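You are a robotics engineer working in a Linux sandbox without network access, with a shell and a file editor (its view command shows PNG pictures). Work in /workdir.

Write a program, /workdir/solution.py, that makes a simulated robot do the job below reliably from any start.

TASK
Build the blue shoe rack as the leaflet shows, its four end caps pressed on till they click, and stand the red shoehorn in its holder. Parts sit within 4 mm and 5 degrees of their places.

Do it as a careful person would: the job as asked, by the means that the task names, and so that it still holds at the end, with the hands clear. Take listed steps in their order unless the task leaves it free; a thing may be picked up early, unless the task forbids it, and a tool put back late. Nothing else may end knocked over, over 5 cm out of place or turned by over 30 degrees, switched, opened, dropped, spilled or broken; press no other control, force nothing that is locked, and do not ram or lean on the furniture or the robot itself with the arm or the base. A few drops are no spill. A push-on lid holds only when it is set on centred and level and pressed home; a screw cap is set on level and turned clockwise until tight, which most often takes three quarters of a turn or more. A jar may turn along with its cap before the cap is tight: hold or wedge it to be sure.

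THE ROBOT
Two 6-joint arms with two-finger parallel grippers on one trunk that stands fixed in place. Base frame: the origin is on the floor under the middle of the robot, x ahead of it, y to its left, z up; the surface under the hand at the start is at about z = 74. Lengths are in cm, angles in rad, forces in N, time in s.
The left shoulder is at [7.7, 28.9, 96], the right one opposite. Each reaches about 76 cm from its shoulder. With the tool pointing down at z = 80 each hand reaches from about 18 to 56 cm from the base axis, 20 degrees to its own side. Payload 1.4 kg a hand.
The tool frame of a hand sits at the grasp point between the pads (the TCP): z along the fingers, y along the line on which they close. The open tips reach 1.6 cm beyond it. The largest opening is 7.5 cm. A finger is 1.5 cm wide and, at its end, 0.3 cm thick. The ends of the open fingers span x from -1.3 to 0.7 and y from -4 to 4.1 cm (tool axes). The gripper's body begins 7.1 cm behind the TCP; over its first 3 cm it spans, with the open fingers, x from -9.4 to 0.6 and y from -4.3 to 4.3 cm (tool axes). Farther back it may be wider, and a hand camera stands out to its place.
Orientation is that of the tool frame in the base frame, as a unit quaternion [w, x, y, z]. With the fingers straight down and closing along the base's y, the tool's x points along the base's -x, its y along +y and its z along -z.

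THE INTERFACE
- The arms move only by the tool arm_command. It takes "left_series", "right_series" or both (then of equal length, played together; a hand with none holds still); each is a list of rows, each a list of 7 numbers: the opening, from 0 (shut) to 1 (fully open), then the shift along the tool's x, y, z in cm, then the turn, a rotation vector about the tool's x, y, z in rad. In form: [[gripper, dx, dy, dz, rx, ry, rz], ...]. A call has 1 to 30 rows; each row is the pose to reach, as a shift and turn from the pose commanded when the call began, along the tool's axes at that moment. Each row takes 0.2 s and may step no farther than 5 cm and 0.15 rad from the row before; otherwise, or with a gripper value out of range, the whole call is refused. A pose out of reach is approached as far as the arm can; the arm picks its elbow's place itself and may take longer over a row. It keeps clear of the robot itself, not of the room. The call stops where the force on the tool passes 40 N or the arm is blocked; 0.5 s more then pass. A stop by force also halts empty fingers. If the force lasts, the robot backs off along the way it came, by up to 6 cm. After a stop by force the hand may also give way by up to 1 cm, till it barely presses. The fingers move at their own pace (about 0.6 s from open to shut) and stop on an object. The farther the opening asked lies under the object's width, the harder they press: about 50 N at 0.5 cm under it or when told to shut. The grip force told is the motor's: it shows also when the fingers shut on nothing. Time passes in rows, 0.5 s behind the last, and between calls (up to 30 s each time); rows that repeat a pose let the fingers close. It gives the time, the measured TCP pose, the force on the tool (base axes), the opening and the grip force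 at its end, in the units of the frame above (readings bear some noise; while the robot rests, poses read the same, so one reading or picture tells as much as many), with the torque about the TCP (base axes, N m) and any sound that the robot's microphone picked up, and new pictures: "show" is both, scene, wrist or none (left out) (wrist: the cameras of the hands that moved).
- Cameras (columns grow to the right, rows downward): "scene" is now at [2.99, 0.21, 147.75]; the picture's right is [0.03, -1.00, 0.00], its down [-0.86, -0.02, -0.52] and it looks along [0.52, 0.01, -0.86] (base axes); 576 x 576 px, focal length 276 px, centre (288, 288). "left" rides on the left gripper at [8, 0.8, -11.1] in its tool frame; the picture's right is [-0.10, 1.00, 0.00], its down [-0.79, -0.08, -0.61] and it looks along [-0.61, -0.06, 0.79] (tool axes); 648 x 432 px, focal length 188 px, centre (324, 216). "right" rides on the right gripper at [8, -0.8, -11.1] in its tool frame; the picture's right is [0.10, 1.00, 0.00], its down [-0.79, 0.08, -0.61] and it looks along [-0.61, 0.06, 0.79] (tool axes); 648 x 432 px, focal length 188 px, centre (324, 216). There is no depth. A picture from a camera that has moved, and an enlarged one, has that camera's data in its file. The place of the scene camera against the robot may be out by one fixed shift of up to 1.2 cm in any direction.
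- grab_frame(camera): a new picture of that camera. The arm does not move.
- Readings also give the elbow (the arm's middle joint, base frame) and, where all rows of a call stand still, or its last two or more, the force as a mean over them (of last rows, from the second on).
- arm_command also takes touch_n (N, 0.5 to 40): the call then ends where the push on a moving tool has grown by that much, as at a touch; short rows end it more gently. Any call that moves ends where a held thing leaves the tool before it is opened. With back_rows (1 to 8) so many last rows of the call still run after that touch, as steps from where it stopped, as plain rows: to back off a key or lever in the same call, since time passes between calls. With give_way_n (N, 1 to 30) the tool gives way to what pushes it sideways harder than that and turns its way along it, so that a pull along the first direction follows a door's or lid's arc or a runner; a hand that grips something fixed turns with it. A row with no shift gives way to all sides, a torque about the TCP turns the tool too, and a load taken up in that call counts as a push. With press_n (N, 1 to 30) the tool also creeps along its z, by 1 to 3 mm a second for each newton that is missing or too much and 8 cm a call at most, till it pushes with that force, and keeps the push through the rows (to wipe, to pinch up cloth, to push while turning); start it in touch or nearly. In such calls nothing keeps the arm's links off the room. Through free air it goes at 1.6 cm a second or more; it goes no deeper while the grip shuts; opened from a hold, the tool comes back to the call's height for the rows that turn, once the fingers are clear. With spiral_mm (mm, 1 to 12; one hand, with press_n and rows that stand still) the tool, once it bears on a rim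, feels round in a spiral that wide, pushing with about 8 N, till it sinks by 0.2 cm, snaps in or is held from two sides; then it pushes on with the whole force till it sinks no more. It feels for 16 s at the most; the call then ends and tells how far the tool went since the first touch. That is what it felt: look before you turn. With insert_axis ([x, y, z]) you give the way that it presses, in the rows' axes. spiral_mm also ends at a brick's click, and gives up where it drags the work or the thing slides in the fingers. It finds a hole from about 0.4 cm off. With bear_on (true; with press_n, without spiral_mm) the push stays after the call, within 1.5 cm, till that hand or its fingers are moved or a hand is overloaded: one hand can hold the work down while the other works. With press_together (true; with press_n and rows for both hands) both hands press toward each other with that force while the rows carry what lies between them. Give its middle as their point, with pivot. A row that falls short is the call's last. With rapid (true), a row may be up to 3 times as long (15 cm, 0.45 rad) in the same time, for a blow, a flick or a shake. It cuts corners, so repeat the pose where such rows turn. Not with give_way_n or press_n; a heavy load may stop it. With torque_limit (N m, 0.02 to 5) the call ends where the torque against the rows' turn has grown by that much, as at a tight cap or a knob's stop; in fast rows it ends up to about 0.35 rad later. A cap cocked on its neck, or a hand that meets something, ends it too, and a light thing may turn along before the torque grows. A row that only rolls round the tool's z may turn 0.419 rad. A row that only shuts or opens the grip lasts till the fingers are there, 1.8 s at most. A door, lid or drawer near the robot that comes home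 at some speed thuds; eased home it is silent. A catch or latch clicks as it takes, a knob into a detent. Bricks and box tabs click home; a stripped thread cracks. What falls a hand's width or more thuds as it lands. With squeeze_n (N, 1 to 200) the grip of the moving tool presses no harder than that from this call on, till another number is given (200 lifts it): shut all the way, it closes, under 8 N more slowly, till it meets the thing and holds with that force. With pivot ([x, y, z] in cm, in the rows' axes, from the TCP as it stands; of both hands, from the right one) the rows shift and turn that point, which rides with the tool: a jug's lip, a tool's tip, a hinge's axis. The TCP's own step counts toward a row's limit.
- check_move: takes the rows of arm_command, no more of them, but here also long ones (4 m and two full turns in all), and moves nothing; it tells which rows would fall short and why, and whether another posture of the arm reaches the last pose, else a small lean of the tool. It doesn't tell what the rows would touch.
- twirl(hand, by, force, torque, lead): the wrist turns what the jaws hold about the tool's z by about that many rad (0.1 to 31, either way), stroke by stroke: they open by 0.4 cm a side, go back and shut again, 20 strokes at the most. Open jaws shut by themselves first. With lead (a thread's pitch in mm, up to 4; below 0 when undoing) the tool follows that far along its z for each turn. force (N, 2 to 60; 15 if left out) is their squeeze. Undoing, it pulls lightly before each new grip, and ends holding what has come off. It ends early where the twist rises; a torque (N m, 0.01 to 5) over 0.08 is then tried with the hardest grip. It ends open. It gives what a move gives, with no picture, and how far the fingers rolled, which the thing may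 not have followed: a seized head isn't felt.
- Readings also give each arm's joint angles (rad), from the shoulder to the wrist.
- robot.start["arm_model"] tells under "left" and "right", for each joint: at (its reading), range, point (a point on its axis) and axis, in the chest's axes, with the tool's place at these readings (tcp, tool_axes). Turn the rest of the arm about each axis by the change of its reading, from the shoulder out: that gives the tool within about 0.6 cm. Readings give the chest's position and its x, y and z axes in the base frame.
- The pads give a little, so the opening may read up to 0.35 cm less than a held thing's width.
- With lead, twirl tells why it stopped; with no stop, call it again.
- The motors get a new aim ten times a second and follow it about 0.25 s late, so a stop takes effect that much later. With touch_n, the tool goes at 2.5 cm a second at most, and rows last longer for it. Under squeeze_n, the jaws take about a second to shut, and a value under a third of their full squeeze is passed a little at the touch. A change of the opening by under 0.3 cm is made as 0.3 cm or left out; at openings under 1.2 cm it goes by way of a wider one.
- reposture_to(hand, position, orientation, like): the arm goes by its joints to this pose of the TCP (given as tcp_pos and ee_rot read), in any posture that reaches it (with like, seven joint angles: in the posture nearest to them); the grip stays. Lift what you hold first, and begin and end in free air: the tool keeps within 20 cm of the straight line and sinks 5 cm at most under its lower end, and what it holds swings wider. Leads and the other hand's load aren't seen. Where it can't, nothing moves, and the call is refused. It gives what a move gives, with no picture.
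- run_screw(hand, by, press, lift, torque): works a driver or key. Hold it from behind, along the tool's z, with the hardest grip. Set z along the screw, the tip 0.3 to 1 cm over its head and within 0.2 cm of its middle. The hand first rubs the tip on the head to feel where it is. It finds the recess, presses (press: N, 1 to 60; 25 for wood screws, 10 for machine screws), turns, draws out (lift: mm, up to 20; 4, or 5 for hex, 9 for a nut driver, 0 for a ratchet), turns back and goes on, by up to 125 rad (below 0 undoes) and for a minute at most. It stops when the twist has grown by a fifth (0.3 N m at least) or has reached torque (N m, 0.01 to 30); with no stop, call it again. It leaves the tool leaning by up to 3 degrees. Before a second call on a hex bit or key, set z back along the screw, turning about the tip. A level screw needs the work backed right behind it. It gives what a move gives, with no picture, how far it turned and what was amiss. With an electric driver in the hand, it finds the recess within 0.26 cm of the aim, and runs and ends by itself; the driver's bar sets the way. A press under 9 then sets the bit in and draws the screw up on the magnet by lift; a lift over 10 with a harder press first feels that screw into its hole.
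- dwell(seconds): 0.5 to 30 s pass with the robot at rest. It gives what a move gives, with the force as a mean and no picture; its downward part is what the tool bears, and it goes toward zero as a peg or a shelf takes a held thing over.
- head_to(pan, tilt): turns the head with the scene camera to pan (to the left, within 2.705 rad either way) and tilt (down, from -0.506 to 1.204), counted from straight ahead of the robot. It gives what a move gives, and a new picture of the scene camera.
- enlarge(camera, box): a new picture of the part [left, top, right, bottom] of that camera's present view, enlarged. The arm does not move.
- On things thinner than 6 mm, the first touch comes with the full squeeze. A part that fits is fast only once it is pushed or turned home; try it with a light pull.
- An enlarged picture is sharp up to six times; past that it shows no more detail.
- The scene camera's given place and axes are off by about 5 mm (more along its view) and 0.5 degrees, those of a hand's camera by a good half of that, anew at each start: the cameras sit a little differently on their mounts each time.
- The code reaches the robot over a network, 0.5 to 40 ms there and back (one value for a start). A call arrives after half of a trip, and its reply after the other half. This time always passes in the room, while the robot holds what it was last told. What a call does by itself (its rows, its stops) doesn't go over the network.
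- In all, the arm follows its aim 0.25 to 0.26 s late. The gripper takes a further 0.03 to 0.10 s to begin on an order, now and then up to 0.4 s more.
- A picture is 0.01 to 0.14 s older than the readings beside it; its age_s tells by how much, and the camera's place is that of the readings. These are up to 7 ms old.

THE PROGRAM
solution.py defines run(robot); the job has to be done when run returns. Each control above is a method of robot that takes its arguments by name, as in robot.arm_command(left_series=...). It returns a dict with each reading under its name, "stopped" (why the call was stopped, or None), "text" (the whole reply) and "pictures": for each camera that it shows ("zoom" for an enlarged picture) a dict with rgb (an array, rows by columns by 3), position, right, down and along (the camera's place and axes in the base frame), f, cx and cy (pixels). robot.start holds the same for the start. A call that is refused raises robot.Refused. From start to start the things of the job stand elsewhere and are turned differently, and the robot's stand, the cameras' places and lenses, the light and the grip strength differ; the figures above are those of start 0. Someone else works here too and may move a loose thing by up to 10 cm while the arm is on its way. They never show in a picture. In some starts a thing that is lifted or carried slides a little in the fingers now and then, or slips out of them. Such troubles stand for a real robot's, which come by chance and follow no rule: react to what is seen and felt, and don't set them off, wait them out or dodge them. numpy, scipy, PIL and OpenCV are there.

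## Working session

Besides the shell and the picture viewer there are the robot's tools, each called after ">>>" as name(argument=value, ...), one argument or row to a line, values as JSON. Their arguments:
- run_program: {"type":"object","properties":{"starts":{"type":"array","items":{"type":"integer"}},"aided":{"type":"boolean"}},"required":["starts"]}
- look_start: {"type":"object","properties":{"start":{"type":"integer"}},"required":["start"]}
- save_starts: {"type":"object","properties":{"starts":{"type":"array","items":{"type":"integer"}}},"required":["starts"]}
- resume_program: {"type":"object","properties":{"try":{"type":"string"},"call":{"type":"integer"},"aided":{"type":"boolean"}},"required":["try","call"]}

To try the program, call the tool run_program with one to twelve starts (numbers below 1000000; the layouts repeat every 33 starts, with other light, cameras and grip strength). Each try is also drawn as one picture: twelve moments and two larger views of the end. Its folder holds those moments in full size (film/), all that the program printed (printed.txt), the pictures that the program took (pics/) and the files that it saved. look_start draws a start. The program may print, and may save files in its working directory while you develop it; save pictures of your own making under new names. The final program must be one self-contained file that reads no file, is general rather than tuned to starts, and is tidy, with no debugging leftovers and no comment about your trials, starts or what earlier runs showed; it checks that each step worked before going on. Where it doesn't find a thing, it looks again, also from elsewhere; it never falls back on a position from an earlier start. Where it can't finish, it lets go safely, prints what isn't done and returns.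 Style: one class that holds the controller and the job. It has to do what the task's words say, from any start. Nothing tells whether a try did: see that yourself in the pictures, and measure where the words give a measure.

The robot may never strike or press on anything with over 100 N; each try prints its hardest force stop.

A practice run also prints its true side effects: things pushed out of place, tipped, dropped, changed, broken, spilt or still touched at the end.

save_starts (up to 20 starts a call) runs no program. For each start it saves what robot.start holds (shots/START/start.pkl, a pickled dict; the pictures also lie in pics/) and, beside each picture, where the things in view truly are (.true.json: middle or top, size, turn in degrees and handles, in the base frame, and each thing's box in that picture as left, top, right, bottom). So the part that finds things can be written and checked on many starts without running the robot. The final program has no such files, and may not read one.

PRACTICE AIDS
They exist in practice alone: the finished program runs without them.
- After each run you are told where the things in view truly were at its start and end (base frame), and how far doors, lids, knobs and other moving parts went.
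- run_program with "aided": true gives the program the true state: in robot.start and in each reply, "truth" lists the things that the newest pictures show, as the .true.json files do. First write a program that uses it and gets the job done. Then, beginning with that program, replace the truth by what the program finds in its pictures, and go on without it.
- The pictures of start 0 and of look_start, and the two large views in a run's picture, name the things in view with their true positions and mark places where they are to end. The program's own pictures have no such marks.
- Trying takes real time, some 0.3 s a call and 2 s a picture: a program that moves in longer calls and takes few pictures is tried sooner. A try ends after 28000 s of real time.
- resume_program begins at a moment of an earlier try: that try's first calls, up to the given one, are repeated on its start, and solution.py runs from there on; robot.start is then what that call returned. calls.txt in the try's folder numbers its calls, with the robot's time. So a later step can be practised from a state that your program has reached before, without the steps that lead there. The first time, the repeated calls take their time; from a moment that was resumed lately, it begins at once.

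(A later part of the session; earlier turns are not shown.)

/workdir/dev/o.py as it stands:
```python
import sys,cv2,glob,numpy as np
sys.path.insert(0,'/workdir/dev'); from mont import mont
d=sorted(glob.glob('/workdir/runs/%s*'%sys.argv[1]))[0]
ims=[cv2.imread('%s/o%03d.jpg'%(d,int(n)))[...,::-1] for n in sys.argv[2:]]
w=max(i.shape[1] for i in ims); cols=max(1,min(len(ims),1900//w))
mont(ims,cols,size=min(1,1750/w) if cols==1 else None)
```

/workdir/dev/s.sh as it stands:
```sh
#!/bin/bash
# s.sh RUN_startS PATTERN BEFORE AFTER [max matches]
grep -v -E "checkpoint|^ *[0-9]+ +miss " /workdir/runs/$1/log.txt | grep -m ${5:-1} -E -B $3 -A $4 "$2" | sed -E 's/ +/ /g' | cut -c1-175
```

View /workdir/pics/t.png

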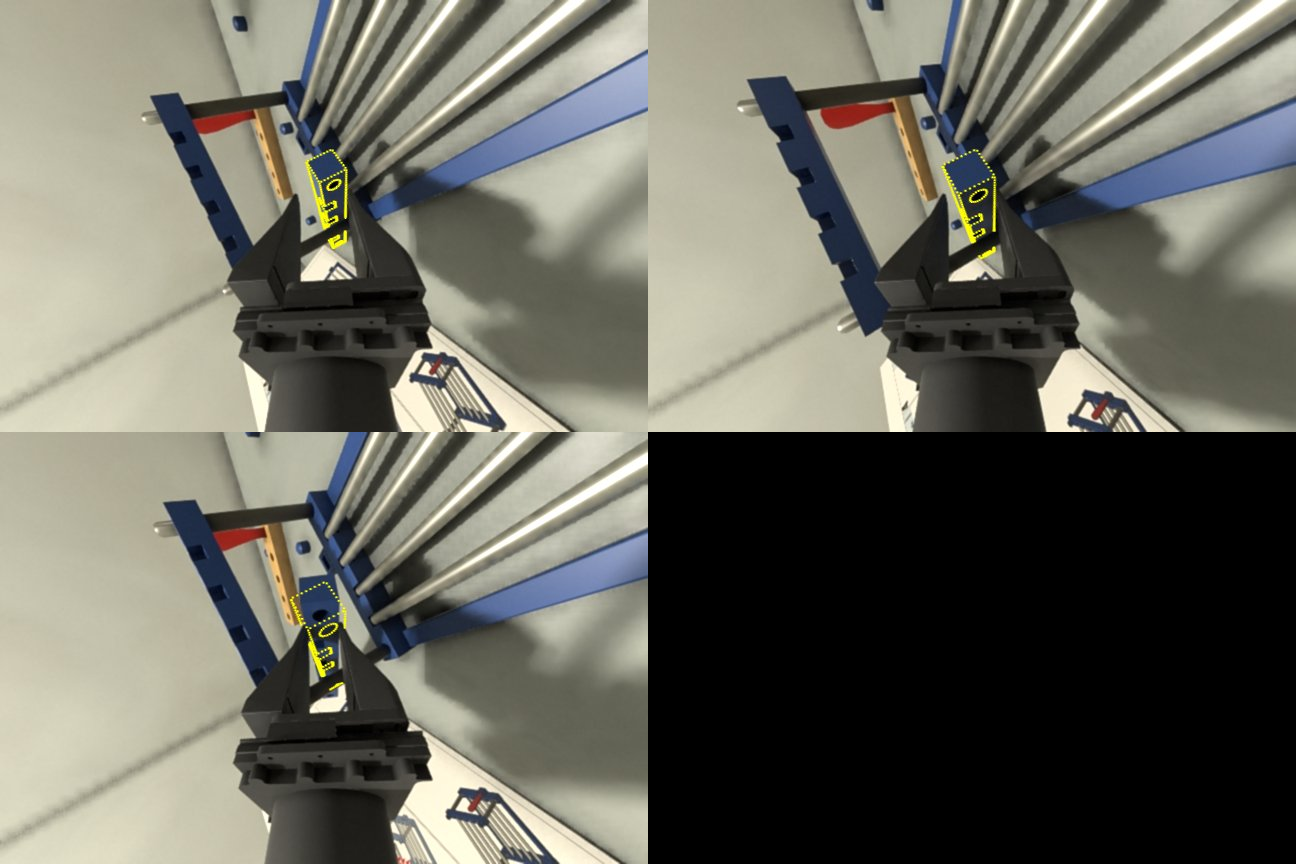

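```bash
cd /workdir && dev/s.sh 027_start44 "FORCED DROP.*FRAME" 22 45; cat runs/027_start44/printed.txt
```

```text
 780 INSPECT 3 FO 0.88 RA 0.91 RA 0.93 RA 0.78 RA 0.70 PO 0.91 PO 0.92 PO 0.89 PO 0.92
 780 fit_part side frame(-13.5 0.0 15.8|180) c474
 780 handiness FRAME(51.0 -22.5 74.0|-82) => 0.01
 780 stopover FRAME(51.0 -22.5 74.0|-82) => Plan(1.2 right FRAME@(51.0 -22.5 76.2|h8 t0 l0) ->(25.0 -28.0 74.0|0))
 780 handiness FRAME(76.7 -31.2 74.0|8) => 13.67
 780 handiness FRAME(43.0 -48.0 74.0|-80) => 9.74
 780 handiness FRAME(35.0 -48.0 74.0|-80) => 8.88
 780 handiness FRAME(61.0 14.0 74.0|0) => 9.11
 780 handiness FRAME(33.0 -40.0 74.0|-60) => 0.01
 780 stopover FRAME(76.7 -31.2 74.0|8) => Plan(19.8 right FRAME@(75.3 -35.4 77.0|h8 t55 l-0) ->(35.0 -28.0 74.0|40))
 780 next_move (29.4 7.0 89.8|126) => Plan(1.2 right FRAME@(51.0 -22.5 76.2|h8 t0 l0) ->(25.0 -28.0 74.0|0))
 780 shift Plan(1.2 right FRAME@(51.0 -22.5 76.2|h8 t0 l0) ->(25.0 -28.0 74.0|0)) c474
 780 pick Plan(1.2 right FRAME@(51.0 -22.5 76.2|h8 t0 l0) ->(25.0 -28.0 74.0|0)) c474
 780 path right 2.2 2 to (51.0 -22.5 81.2|h8 t0 l0) gaps [2.5 2.5]
 795 obs#106 OK FRAME 0.94/279 moved 0.06 | FRAME err [-0.01 0.01 0. ]
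 800 settle x2 [-0.04 0.05 0.03]
 803 obs#107 OK FRAME 0.94/207 moved 0.19 | FRAME err [ 0.01 -0.07 0. ]
 805 settle x1 [ 0.1 -0.09 0.01]
 807 fingers 0 -> 2.52 F [ 2.3 -0.5 2.1]
 810 obs#108 OK FRAME 0.97/183 moved 0.04 | FRAME err [-0.02 0.01 0.16]
 810 set_down right (25.0 -28.0 74.0|0) c485
 810 path right 2.2 4 to (25.0 -27.9 82.3|h90 t0 l-0) gaps [2.5 2.5]
 811 FORCED DROP 8.6 FRAME(51.0 -23.0 82.9|-80)
 816 lose FRAME(51.0 -23.0 82.8|-80) c488
 818 fingers 3.85 -> 3.8 F [ 0. -0.6 0.7]
 818 cmd 6 {} at [ 50.82 -23.55 84.93] lag [ 0.02 -0.04 0.11] F [ 0. -0.6 0.7] w 3.8 None | 
 818 !! Setback the side frame slipped out of the fingers
 818 !! Setback the side frame slipped out of the fingers
 818 !! Setback the side frame slipped out of the fingers
 818 review c489
 818 path right 2.2 2 to (27.2 -30.1 111.9|h26 t43 l-14) gaps [2.5 2.5]
 827 obs#109 OK FOOT 0.90/1239 moved 0.00 
 827 obs#110 OK TRAY 0.76/944 moved 0.01 
 827 obs#111 OK STAND 0.97/286 moved 0.00 
 827 obs#112 OK FRAME 0.94/436 moved 0.00 | FRAME err [0.04 0.17 0. ]
 827 obs#113 OK CAP 0.95/174 moved 0.00 
 827 obs#114 OK CAP 0.90/173 moved 0.00 
 827 obs#115 OK CAP 0.97/173 moved 0.00 
 827 obs#116 OK CAP 0.92/172 moved 0.00 
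 827 inspect c499
 827 INSPECT 3 FO 0.87 RA 0.91 RA 0.92 RA 0.79 RA 0.71 PO 0.91 PO 0.92 PO 0.90 PO 0.92
 827 scan None c502
 827 guesses FRAME (50.9 -23.0 74.0|-81) 3 92/567
 827 search g010
 827 obs#117 OK FRAME 0.93/1145 moved 0.01 | FRAME err [-0.04 0.1 0. ]
 827 find FRAME(50.9 -23.0 74.0|-81) => True
 827 fit_part side frame(-13.5 0.0 15.8|180) c506
 827 handiness FRAME(76.7 -31.2 74.0|8) => 13.67
 827 handiness FRAME(43.0 -48.0 74.0|-80) => 9.74
 827 handiness FRAME(35.0 -48.0 74.0|-80) => 8.88
 827 handiness FRAME(61.0 14.0 74.0|0) => 9.12
 827 handiness FRAME(33.0 -40.0 74.0|-60) => 0.01
 827 stopover FRAME(76.7 -31.2 74.0|8) => Plan(19.7 right FRAME@(75.3 -35.4 77.0|h8 t55 l-0) ->(35.0 -28.0 74.0|40))
 827 handiness FRAME(50.9 -23.0 74.0|-81) => 0.01
 827 stopover FRAME(50.9 -23.0 74.0|-81) => Plan(1.2 right FRAME@(50.9 -23.0 76.2|h9 t0 l-0) ->(25.0 -28.0 74.0|0))
 827 next_move (29.4 7.0 89.8|126) => Plan(1.2 right FRAME@(50.9 -23.0 76.2|h9 t0 l-0) ->(25.0 -28.0 74.0|0))
 827 shift Plan(1.2 right FRAME@(50.9 -23.0 76.2|h9 t0 l-0) ->(25.0 -28.0 74.0|0)) c506
 827 pick Plan(1.2 right FRAME@(50.9 -23.0 76.2|h9 t0 l-0) ->(25.0 -28.0 74.0|0)) c506
 827 path right 2.2 2 to (50.9 -23.0 81.2|h9 t0 l-0) gaps [2.5 2.5]
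 845 obs#118 OK FRAME 0.96/279 moved 0.06 | FRAME err [-0.06 0.09 0. ]
 853 settle x3 [0.03 0.01 0.21]
 855 obs#119 OK FRAME 0.95/211 moved 0.15 | FRAME err [-0.04 0.04 0. ]
 858 settle x1 [-0.01 -0.04 0.01]
 860 fingers 0 -> 2.52 F [1.3 0.8 3.4]
 862 obs#120 OK FRAME 0.95/187 moved 0.02 | FRAME err [0.03 0.01 0.2 ]
 862 set_down right (25.0 -28.0 74.0|0) c518
 862 path right 2.2 4 to (25.0 -28.0 82.3|h90 t0 l-0) gaps [2.5 2.5]
 882 obs#121 OK FRAME 0.93/189 moved 0.02 | FRAME err [ 0.03 -0.04 0.02]
Setback: the rail slipped out of the fingers
Setback: the side frame slipped out of the fingers
Setback: the side frame would not go into its seat
Setback: a pose is out of reach
Setback: no side frame is within reach
Setback: no side frame is within reach
Setback: no side frame is within reach
Setback: no side frame is within reach
Setback: no side frame is within reach
Setback: no side frame is within reach
Setback: no side frame is within reach
Stopped because no side frame is within reach. Not done: side frames, end caps, upper rails, shoehorn.
```

```bash
cd /workdir && dev/s.sh 027_start44 "would not go" 70 25
```

```text
 860 fingers 0 -> 2.52 F [1.3 0.8 3.4]
 862 obs#120 OK FRAME 0.95/187 moved 0.02 | FRAME err [0.03 0.01 0.2 ]
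 862 set_down right (25.0 -28.0 74.0|0) c518
 862 path right 2.2 4 to (25.0 -28.0 82.3|h90 t0 l-0) gaps [2.5 2.5]
 882 obs#121 OK FRAME 0.93/189 moved 0.02 | FRAME err [ 0.03 -0.04 0.02]
 887 let_go right None c525
 889 fingers 3.59 -> 3.64 F [ 0.1 -0.2 1.2]
 893 obs#122 OK FRAME 0.95/280 moved 0.09 | FRAME err [ 0.07 -0.03 0. ]
 893 next_move (29.4 7.0 89.8|126) => Plan(1.1 right FRAME@(25.0 -27.8 76.2|h-90 t20 l0) ->(29.4 7.0 89.8|126))
 893 pick Plan(1.1 right FRAME@(25.0 -27.8 76.2|h-90 t20 l0) ->(29.4 7.0 89.8|126)) c528
 893 path right 2.2 3 to (25.0 -26.0 80.9|h-90 t20 l0) gaps [2.5 2.5]
 912 obs#123 OK FRAME 0.96/300 moved 0.10 | FRAME err [ 0. -0.1 0. ]
 918 settle x2 [-0. -0.05 0.06]
 921 obs#124 OK FRAME 0.96/261 moved 0.03 | FRAME err [ 0. -0.1 0. ]
 926 settle x2 [-0.09 -0.08 0.04]
 928 fingers 0 -> 2.52 F [-2.1 -1.1 5.9]
 932 insert right side frame(-13.5 0.0 15.8|180) c541
 932 path right 2.2 4 to (29.2 6.8 98.1|h36 t20 l0) gaps [2.5 1.99]
 950 obs#125 OK FOOT 0.89/2330 FRAME 0.94/1004 POST 0.95/246 moved 0.24 0.04 | FRAME err [-0.19 -0.04 0.01]
 956 settle x2 [-0.02 0.02 0.01 -0.04 0.05 0.08]
 956 obs#126 OK FOOT 0.91/1933 FRAME 0.95/1006 POST 0.95/212 moved 0.22 0.01 | FRAME err [-0.15 -0.05 0.04]
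 962 settle x2 [ 0.02 -0.03 0.03 0.03 -0.05 0.08]
 962 obs#127 OK FOOT 0.91/2001 FRAME 0.95/1006 POST 0.96/223 moved 0.06 0.00 | FRAME err [-0.19 -0.07 0.07]
 966 LOWER side frame from [-0.03 -0.01 0.32 -0.01 -0.04 0.38] got 0.48 of 4.1 trail [0.33 0.59 0.74] F [3. 6. 1.7] -> [-1.1 -1.5 4.1]
 970 settle x1 [0.08 0.07 0.32]
 970 obs#128 OK FOOT 0.90/2095 FRAME 0.94/1000 POST 0.96/235 moved 0.06 0.01 | FRAME err [-0.13 -0.08 0.09]
 973 settle x1 [ 0.09 -0.01 -0.18 0.05 0.04 -0.25]
 977 LOWER side frame from [ 0.09 -0.01 0.17 0.05 0.04 0.1 ] got 0.43 of 4.1 trail [0.44 0.55 0.8 ] F [3.1 6.9 1.5] -> [0.4 1.9 7.9]
 981 settle x1 [-0.03 0.03 -0.08]
 981 obs#129 OK FOOT 0.91/2037 FRAME 0.95/994 POST 0.96/223 moved 0.05 0.01 | FRAME err [-0.19 -0.06 0.08]
 985 LOWER side frame from [-0.02 0.03 0.43 -0.03 0.04 0.5 ] got 0.44 of 4.1 trail [0.4 0.56 0.78] F [3. 6.4 1. ] -> [-1.8 -0.4 6.5]
 989 settle x1 [0. 0.07 0.09]
 989 obs#130 OK FOOT 0.91/2049 FRAME 0.94/1010 POST 0.97/229 moved 0.06 0.00 | FRAME err [-0.2 -0. 0.02]
 993 settle x1 [ 0.05 -0.1 -0.03 0.03 -0.06 0.04]
 996 LOWER side frame from [ 0.05 -0.1 0.32 0.03 -0.06 0.39] got 0.47 of 4.1 trail [0.46 0.53 0.76] F [2.5 5.4 1.6] -> [1.3 2.7 7.2]
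1000 settle x1 [ 0.05 -0.02 0.16]
1000 obs#131 OK FOOT 0.90/2092 FRAME 0.94/1003 POST 0.95/229 moved 0.03 0.00 | FRAME err [-0.15 0.01 0.08]
1014 settle x5 [ 0.07 0.06 0.04 0.09 0.02 -0.02]
1019 LOWER side frame from [0.07 0.06 0.39 0.09 0.02 0.33] got 0.96 of 4.1 trail [0.32 0.64 1.28] F [1.8 4.9 1. ] -> [-3. -2.1 19.5]
1024 settle x1 [ 0.01 -0.04 0.05]
1024 obs#132 OK FOOT 0.91/2079 FRAME 0.94/1000 POST 0.97/224 moved 0.04 0.01 | FRAME err [-0.16 -0.05 0.08]
1027 settle x1 [-0. 0.02 -0.11 0.01 0.01 -0.02]
1032 LOWER side frame from [-0. 0.02 0.24 0.01 0.01 0.33] got 0.91 of 4.1 trail [0.3 0.76 1.33] F [1.4 3.6 1.6] -> [-2.7 0.3 17.5]
1037 settle x1 [-0.06 -0.09 -0.06]
1037 obs#133 OK FOOT 0.91/2108 FRAME 0.95/1001 POST 0.96/221 moved 0.02 0.02 | FRAME err [-0.14 0.01 0.02]
1040 settle x1 [ 0.04 -0.02 0.14 0.05 -0.04 0.12]
1040 obs#134 OK FOOT 0.90/2117 FRAME 0.94/1005 POST 0.96/229 moved 0.03 0.01 | FRAME err [-0.14 -0.03 0.02]
1042 LOWER side frame from [ 0.04 -0.04 0.52 0.04 -0.04 0.49] got 0.10 of 4.1 trail [-0.18 -0.11 0.56] F [0.7 2.5 1.3] -> [ 2.7 3.3 12.7]
1047 settle x1 [-0.02 -0.03 -0.06]
1047 obs#135 OK FOOT 0.90/2105 FRAME 0.94/993 POST 0.96/227 moved 0.06 0.00 | FRAME err [-0.11 -0.01 0.03]
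1055 settle x3 [-0.01 -0.01 -0.24 -0.05 0.04 -0.17]
1055 obs#136 OK FOOT 0.91/2067 FRAME 0.94/997 POST 0.94/218 moved 0.05 0.00 | FRAME err [-0.1 -0.01 0.05]
1061 LOWER side frame from [-0.06 -0.01 0.09 -0.06 -0. 0.18] got 0.96 of 4.1 trail [0.25 0.77 1.28] F [-0.8 -1.2 -3.4] -> [-3.1 -2.1 15.2]
1065 settle x1 [ 0.1 -0. -0.06]
1065 obs#137 OK FOOT 0.91/2128 FRAME 0.94/994 POST 0.96/226 moved 0.06 0.02 | FRAME err [-0.2 -0.03 0.11]
1074 settle x3 [-0.02 -0.02 -0.2 -0.04 0.01 -0.2 ]
1079 LOWER side frame from [-0.02 -0.02 0.15 -0.04 0.01 0.15] got 0.98 of 4.1 trail [0.25 0.71 1.25] F [3.2 6.7 0.7] -> [-1.1 1.3 18.4]
1084 settle x1 [ 0.07 -0.04 0.23]
1084 obs#138 OK FOOT 0.89/2175 FRAME 0.94/1000 POST 0.95/230 moved 0.07 0.01 | FRAME err [-0.11 -0.03 0.08]
1087 settle x1 [ 0.07 -0.04 -0.13 0.04 0.01 -0.15]
1090 LOWER side frame from [ 0.07 -0.04 0.22 0.04 0.01 0.2 ] got 0.50 of 4.1 trail [0.46 0.6 0.73] F [2.6 6.9 1.4] -> [-0.5 1.6 8.9]
1094 settle x1 [ 0.04 0.04 -0.1 ]
1094 obs#139 OK FOOT 0.88/2149 FRAME 0.95/1006 POST 0.96/224 moved 0.04 0.01 | FRAME err [-0.16 -0.08 0.08]
1100 LOWER side frame from [-0. 0.05 0.45 0.01 0.03 0.48] got 0.94 of 4.1 trail [0.27 0.64 1.29] F [3.8 5.4 1.6] -> [-1.9 -2.3 14.8]
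1105 settle x1 [-0.02 0.09 0.17]
1105 obs#140 OK FOOT 0.87/2159 FRAME 0.94/1011 POST 0.96/224 moved 0.06 0.03 | FRAME err [-0.18 -0.04 0.07]
1111 settle x2 [ 0.01 -0.08 0.08 -0. -0.06 0.12]
1111 obs#141 OK FOOT 0.88/2199 FRAME 0.96/995 POST 0.96/224 moved 0.04 0.01 | FRAME err [-0.15 -0.07 0.07]
1117 LOWER side frame from [ 0. -0.03 0.43 0.01 -0.05 0.49] got 0.95 of 4.1 trail [0.12 0.56 1.28] F [2.6 5.3 0.9] -> [-0.3 1.5 18.4]
1122 settle x1 [-0.06 0.02 -0.03]
1122 !! Setback the side frame would not go into its seat
1122 !! Setback the side frame would not go into its seat
1122 put_away right c722
1122 set_down right (25.0 -28.0 74.0|0) c722
1122 path right 2.2 4 to (25.0 -27.8 82.4|h-90 t14 l-0) gaps [0.53 2.5 ]
1140 obs#142 OK FRAME 0.93/241 moved 0.02 | FRAME err [-0.05 -0.17 0.04]
1146 let_go right None c729
1148 fingers 3.59 -> 3.64 F [-0.6 -0.8 -1. ]
1152 obs#143 OK FRAME 1.00/300 moved 0.22 | FRAME err [-0.02 -0.13 0. ]
1152 lose FRAME(24.8 -28.0 74.0|0) c732
1152 review c732
1152 path right 2.2 2 to (27.2 -30.1 111.9|h26 t43 l-14) gaps [2.5 2.5]
1165 obs#144 OK FOOT 0.91/1238 moved 0.02 
1165 obs#145 OK TRAY 0.75/947 moved 0.00 
1165 obs#146 OK STAND 0.99/287 moved 0.00 
1165 obs#147 OK FRAME 0.95/436 moved 0.00 | FRAME err [0.03 0.16 0. ]
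1165 obs#148 OK CAP 0.93/174 moved 0.00 
1165 obs#149 OK CAP 0.89/173 moved 0.00 
1165 obs#150 OK CAP 0.97/173 moved 0.00 
1165 obs#151 OK CAP 0.90/172 moved 0.00 
1165 inspect c743
1165 INSPECT 3 FO 0.88 RA 0.91 RA 0.93 RA 0.81 RA 0.70 PO 0.70 PO 0.91 PO 0.89 PO 0.91
1165 scan None c746
1165 guesses FRAME (24.9 -27.9 74.0|0) 2 80/260
1165 search g011
1165 obs#152 OK FRAME 0.78/768 moved 0.01 | FRAME err [ 0.03 -0.06 0. ]
```

```bash
cd /workdir && dev/s.sh 027_start44 "obs#152" 0 75; python3 dev/o.py 027_start44 127 141
```

```text
1165 obs#152 OK FRAME 0.78/768 moved 0.01 | FRAME err [ 0.03 -0.06 0. ]
1165 find FRAME(24.9 -27.9 74.0|0) => True
1165 fit_part side frame(-13.5 0.0 15.8|180) c749
1165 next_move (29.5 6.8 89.8|125) => Plan(1.2 right FRAME@(24.9 -31.7 76.2|h-90 t20 l-0) ->(29.5 6.8 89.8|125))
1165 pick Plan(1.2 right FRAME@(24.9 -31.7 76.2|h-90 t20 l-0) ->(29.5 6.8 89.8|125)) c749
1165 path right 2.2 2 to (24.9 -29.9 80.9|h-90 t20 l-0) gaps [2.5 2.5]
1182 obs#153 OK FRAME 0.95/346 moved 0.16 | FRAME err [-0.03 -0.18 0. ]
1187 settle x2 [-0.11 -0.09 -0.14]
1191 obs#154 OK FRAME 0.93/229 moved 0.06 | FRAME err [-0.02 -0.17 0. ]
1193 fingers 0 -> 2.52 F [0. 2.1 4. ]
1197 insert right side frame(-13.5 0.0 15.8|180) c759
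1197 path right 2.2 3 to (32.6 9.0 98.3|h35 t20 l0) gaps [2.5 2. ]
1215 obs#155 OK FOOT 0.91/2539 FRAME 0.94/1182 POST 0.94/249 moved 0.16 0.08 | FRAME err [-0.19 -0.08 0.09]
1218 settle x1 [-0.07 0.04 -0.19 -0.07 0.05 -0.1 ]
1218 obs#156 OK FOOT 0.92/2124 FRAME 0.95/1199 POST 0.94/211 moved 0.11 0.01 | FRAME err [-0.14 -0.02 0.06]
1226 settle x3 [-0.1 -0.04 -0.18 -0.09 -0.05 -0.17]
1226 obs#157 OK FOOT 0.92/2153 FRAME 0.94/1191 POST 0.93/219 moved 0.05 0.00 | FRAME err [-0.21 -0.06 0.06]
1236 LOWER side frame from [-0.06 -0.04 0.12 -0.06 -0.03 0.16] got 4.03 of 4.1 trail [0.02 0.01 0.06] F [3.7 7.4 1.9] -> [2.8 7.4 2.2]
1236 obs#158 OK FOOT 0.91/2024 FRAME 0.95/1118 POST 0.92/170 moved 0.09 0.02 | FRAME err [-0.17 -0.07 0.07]
1236 let_go right FOOT(37.3 -4.0 74.0|-54) c796
1238 fingers 3.59 -> 3.64 F [4. 7. 1.1]
1241 obs#159 OK FOOT 0.88/2127 FRAME 0.95/1249 POST 0.95/168 moved 0.17 0.22 | FRAME err [-0.11 -0.01 0.07]
1241 fit_part side frame(13.5 0.0 15.8|0) c804
1241 handiness FRAME(76.7 -31.2 74.0|8) => 13.67
1241 handiness FRAME(61.0 -20.0 74.0|80) => 0.52
1241 handiness FRAME(35.0 -28.0 74.0|40) => 1.71
1241 handiness FRAME(35.0 -48.0 74.0|-80) => 8.88
1241 stopover FRAME(76.7 -31.2 74.0|8) => Plan(17.7 right FRAME@(74.8 -31.5 77.0|h8 t55 l-0) ->(33.0 -40.0 74.0|-60))
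1241 next_move (45.2 -15.1 89.8|-54) => Plan(17.7 right FRAME@(74.8 -31.5 77.0|h8 t55 l-0) ->(33.0 -40.0 74.0|-60))
1241 shift Plan(17.7 right FRAME@(74.8 -31.5 77.0|h8 t55 l-0) ->(33.0 -40.0 74.0|-60)) c804
1241 pick Plan(17.7 right FRAME@(74.8 -31.5 77.0|h8 t55 l-0) ->(33.0 -40.0 74.0|-60)) c804
1241 path right 2.2 4 to (70.7 -32.0 79.9|h8 t55 l-0) gaps [2.5 1.65]
1255 obs#160 OK FRAME 0.88/381 moved 0.03 | FRAME err [0.07 0.14 0. ]
1260 settle x2 [-0.08 -0.11 -0.05]
1265 obs#161 FAIL FRAME 0.36/263 moved 0.00 | FRAME err [-4.63 -2.16 0. ]
1265 obs#162 FAIL FRAME 0.47/263 moved 0.00 | FRAME err [-4.63 -2.16 0. ]
1265 obs#163 OK FRAME 0.94/263 moved 4.82 | FRAME err [-1.49 -0.94 -0.17]
1267 fingers 3.85 -> 3.92 F [-5.3 0.1 2.1]
1271 lose FRAME(79.8 -30.1 73.8|10) c814
1271 !! Setback a pose is out of reach
1271 !! Setback a pose is out of reach
1271 !! Setback a pose is out of reach
1271 review c814
1271 path right 2.2 2 to (27.2 -30.1 111.9|h26 t43 l-14) gaps [0.99 2.5 ]
1283 obs#164 OK FOOT 0.92/1132 moved 0.01 
1283 obs#165 OK TRAY 0.76/923 moved 0.00 
1283 obs#166 OK STAND 0.99/286 moved 0.00 
1283 obs#167 OK CAP 0.93/174 moved 0.00 
1283 obs#168 OK CAP 0.89/173 moved 0.00 
1283 obs#169 OK CAP 0.98/173 moved 0.00 
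1283 obs#170 OK CAP 0.91/172 moved 0.00 
1283 inspect c824
1283 INSPECT 3 FO 0.88 RA 0.94 RA 0.94 RA 0.82 RA 0.67 PO 0.92 PO 0.94 PO 0.90 PO 0.90 FR 0.95
1283 scan None c827
1283 guesses FRAME (81.4 -29.0 74.0|8) 3 95/695
1283 search g012
1283 obs#171 OK FRAME 0.96/1288 moved 0.04 | FRAME err [0.03 0.14 0. ]
1283 find FRAME(81.4 -29.0 74.0|8) => True
1283 fit_part side frame(13.5 0.0 15.8|0) c831
1283 handiness FRAME(81.4 -29.0 74.0|8) => inf
1283 stopover FRAME(81.4 -29.0 74.0|8) => Plan(inf None FRAME@None ->None)
1283 next_move (45.2 -15.1 89.8|-54) => Plan(inf None FRAME@None ->None)
1283 !! Setback no side frame is within reach
1283 review c831
1283 obs#172 OK FOOT 0.92/1132 moved 0.00 
1283 obs#173 OK TRAY 0.77/923 moved 0.00 
1283 obs#174 OK STAND 0.99/286 moved 0.00 
1283 obs#175 OK CAP 0.94/174 moved 0.00 
1283 obs#176 OK CAP 0.88/173 moved 0.00 
1283 obs#177 OK CAP 0.98/173 moved 0.00 
1283 obs#178 OK CAP 0.90/172 moved 0.00 
1283 obs#179 OK FRAME 0.94/436 moved 0.06 | FRAME err [-0.03 0.16 0. ]
1283 inspect c839
1283 INSPECT 3 FO 0.88 RA 0.95 RA 0.94 RA 0.82 RA 0.69 PO 0.92 PO 0.93 PO 0.90 PO 0.91 FR 0.95
1283 fit_part side frame(13.5 0.0 15.8|0) c842
1283 handiness FRAME(81.3 -28.9 74.0|9) => inf
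```

View /workdir/pics/t.png

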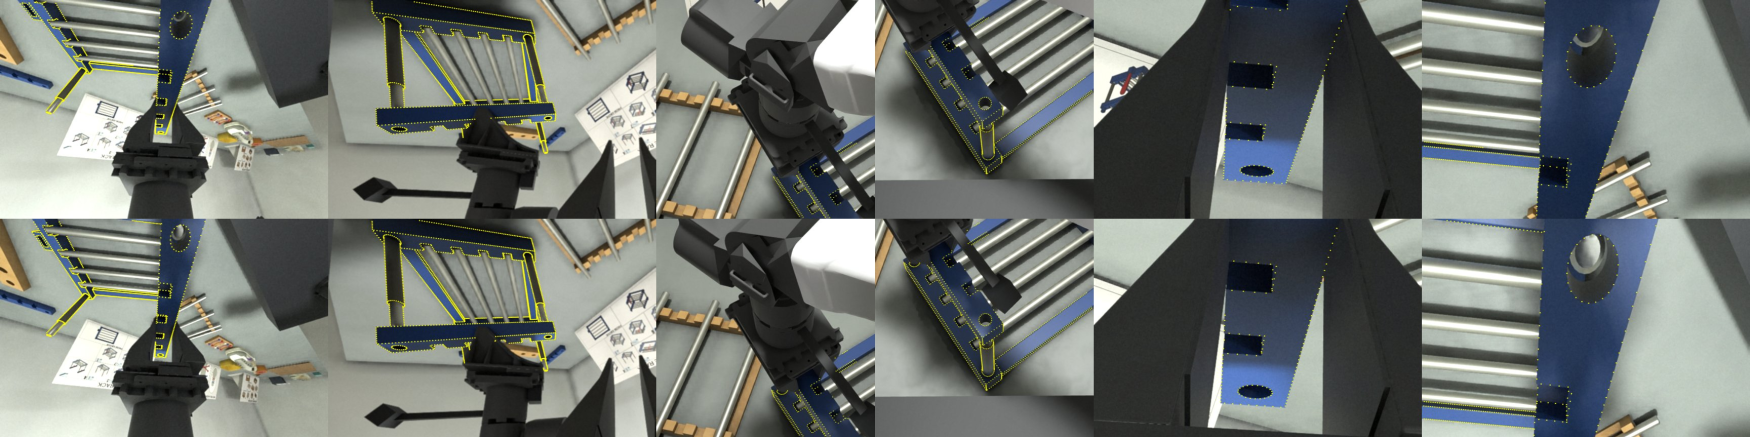

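```bash
cd /workdir && cat src/b_shapes.py | head -120; python3 - <<'E'
import cv2,numpy as np
rows=[]
for n in (127,134,141,157):
    im=cv2.imread('runs/027_start44/o%03d.jpg'%n); print(im.shape)
    rows.append(np.hstack([im[:,648:1296],im[:,1728:2160],im[:,-648:]]))
cv2.imwrite('pics/t.png',np.vstack(rows))
E
```

```text
# ---------------------------------------------------------------- shapes

def corners(low, high):
    return np.array(list(itertools.product(*zip(low, high))), float)


def prism(z0, z1, radius, sides=12):
    a = np.arange(sides) * 2 * np.pi / sides
    return np.array([[radius * np.cos(t), radius * np.sin(t), z] for z in (z0, z1) for t in a])


def faces(points):
    """The planes that bound the convex hull of the points."""
    return np.unique(np.round(ConvexHull(points).equations, 5), axis=0)


class Shape:
    """A rigid thing: its colour, the edges that pictures show of it, and the blocks that it fills.

    boxes, rods (along z) and solids hide what is behind them; boxes, rods, rings and lines give edges.
    It counts as seen where the share match of its edges is found. It can lie tipped by each of rolls about its y.
    """

    def __init__(self, colour, blocks=(), boxes=(), rods=(), rings=(), lines=(), solids=(), spacing=0.3, match=0.58, rolls=(0,)):
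        self.colour, self.spacing, self.match, self.rods, self.rolls = colour, spacing, match, list(rods), rolls
        self.blocks, self.boxes = (np.array(b, float).reshape(-1, 2, 3) for b in (blocks, boxes))
        self.solids = [corners(*box) for box in self.boxes] + [np.array(s, float) for s in solids]
        self.solids += [prism(z0, z1, 0.97 * radius) for z0, z1, radius in rods]
        self.planes = [faces(solid) for solid in self.solids]
        self.hull = np.vstack(self.solids)
        self.middle = (self.hull.min(0) + self.hull.max(0)) / 2
        self.radius = size(self.hull - self.middle).max()
        found = [self.box_edges(box) for box in self.boxes]
        found += [self.line(*ends) for ends in lines] + [self.ring(*ring) for ring in rings]
        self.edges = np.vstack(found + [np.zeros((0, 6))])
        self.edges = self.edges[np.unique(np.round(self.edges[:, :3], 2), axis=0, return_index=True)[1]]
        self.balls = np.vstack([self.balls_in(*block) for block in self.blocks] + [np.zeros((0, 4))])

    @staticmethod
    def balls_in(low, high):
        """Balls (x, y, z, radius) that fill a block."""
        radius = (high - low).min() / 2
        rows = [np.linspace(a + radius, b - radius, int(np.ceil((b - a - 2 * radius) / max(radius, 1.2) - 1e-6)) + 1)
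                for a, b in zip(low, high)]
        return np.array([(*centre, radius) for centre in itertools.product(*rows)])

    def resting(self, roll):
        """The pose in which the shape, tipped by roll, touches the level z = 0."""
        T = turned(1, roll) @ pose(-self.middle * UP)
        return raised(T, -min(apply(T, corners(*block))[:, 2].min() for block in self.blocks))

    def roll_in(self, T):
        """That of the rolls which comes nearest to the pose T."""
        return min(self.rolls, key=lambda roll: size((spin(1, roll)[2] - T[2, :3]) * [0.1, 0, 1]))

    def weights(self, edges):
        """How much each edge point tells: the few crosswise ones of a slender thing fix where it ends."""
        extent = np.ptp(self.hull, axis=0)
        crosswise = np.abs(edges[:, 3 + extent.argmax()]) < 0.5
        return 1 + crosswise * (extent.max() / np.median(extent) // 6)

    def line(self, a, b):
        a, b = np.array(a, float), np.array(b, float)
        n = max(1, int(np.linalg.norm(b - a) / self.spacing))
        points = a + np.outer((np.arange(n) + 0.5) / n, b - a)
        return np.hstack([points, np.tile(unit(b - a), (n, 1))])

    def ring(self, x, y, z, radius):
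        a = np.linspace(0, 2 * np.pi, max(12, int(10 * radius / self.spacing)), endpoint=False)
        return np.stack([x + radius * np.cos(a), y + radius * np.sin(a), z + 0 * a, -np.sin(a), np.cos(a), 0 * a], 1)

    def box_edges(self, box):
        """Those stretches of a box's edges that are edges of the whole shape."""
        found = []
        for a, b in itertools.combinations(corners(*box), 2):
            if np.count_nonzero(a != b) == 1:
                edge, (u, v) = self.line(a, b), np.eye(3)[a == b] * 0.02
                probes = edge[:, None, None, :3] + np.array([u + v, u - v, v - u, -u - v])[:, None]
                inside = ((probes > self.boxes[:, 0]) & (probes < self.boxes[:, 1])).all(3).any(2)
                found.append(edge[inside.sum(1) % 2 == 1])
        return np.vstack(found)

    def outline(self, eye):
        """Points and directions of all edges, with the rods' flanks as seen from the eye."""
        found, reach, heading = [self.edges], np.hypot(*eye[:2]), np.arctan2(eye[1], eye[0])
        for z0, z1, radius in self.rods:
            for side in (-1, 1) if reach > 1.3 * radius else ():
                a = heading + side * np.arccos(radius / reach)
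                x, y = radius * np.cos(a), radius * np.sin(a)
                found.append(self.line((x, y, z0), (x, y, z1)))
        return np.vstack(found)


def notched_bar(x, inward, low, high):
    """The boxes of a bar along y at x whose four notches open upward and toward inward."""
    back, front = sorted((x, x - 1.285 * inward)), sorted((x, x + 1.285 * inward))
    ends = [-11.17] + [y + side * 0.72 for y in NOTCHES for side in (-1, 1)] + [11.17]
    floor = high - NOTCH_DEPTH
    boxes = [[(back[0], -11.17, low), (back[1], 11.17, high)], [(front[0], -11.17, low), (front[1], 11.17, floor)]]
    return boxes + [[(front[0], a, floor), (front[1], b, high)] for a, b in zip(ends[::2], ends[1::2])]


def rectangle(x0, x1, y0, y1, z):
    loop = [(x0, y0, z), (x1, y0, z), (x1, y1, z), (x0, y1, z)]
    return list(zip(loop, loop[1:] + loop[:1]))


def column(z0, z1, radius):
    return [(-radius, -radius, z0), (radius, radius, z1)]


def chain(points):
    return list(zip(points, points[1:]))


def comb(x):
    """The boxes of one of the two combs in which the rails come."""
    ends = [-12.56] + [y + side * 0.775 for y in TRAY_SLOTS for side in (-1, 1)] + [12.56]
    teeth = [[(x - 0.775, a, 1.35), (x + 0.775, b, 2.08)] for a, b in zip(ends[::2], ends[1::2])]
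(432, 3456, 3)
(432, 3456, 3)
(432, 3456, 3)
(432, 3456, 3)
```

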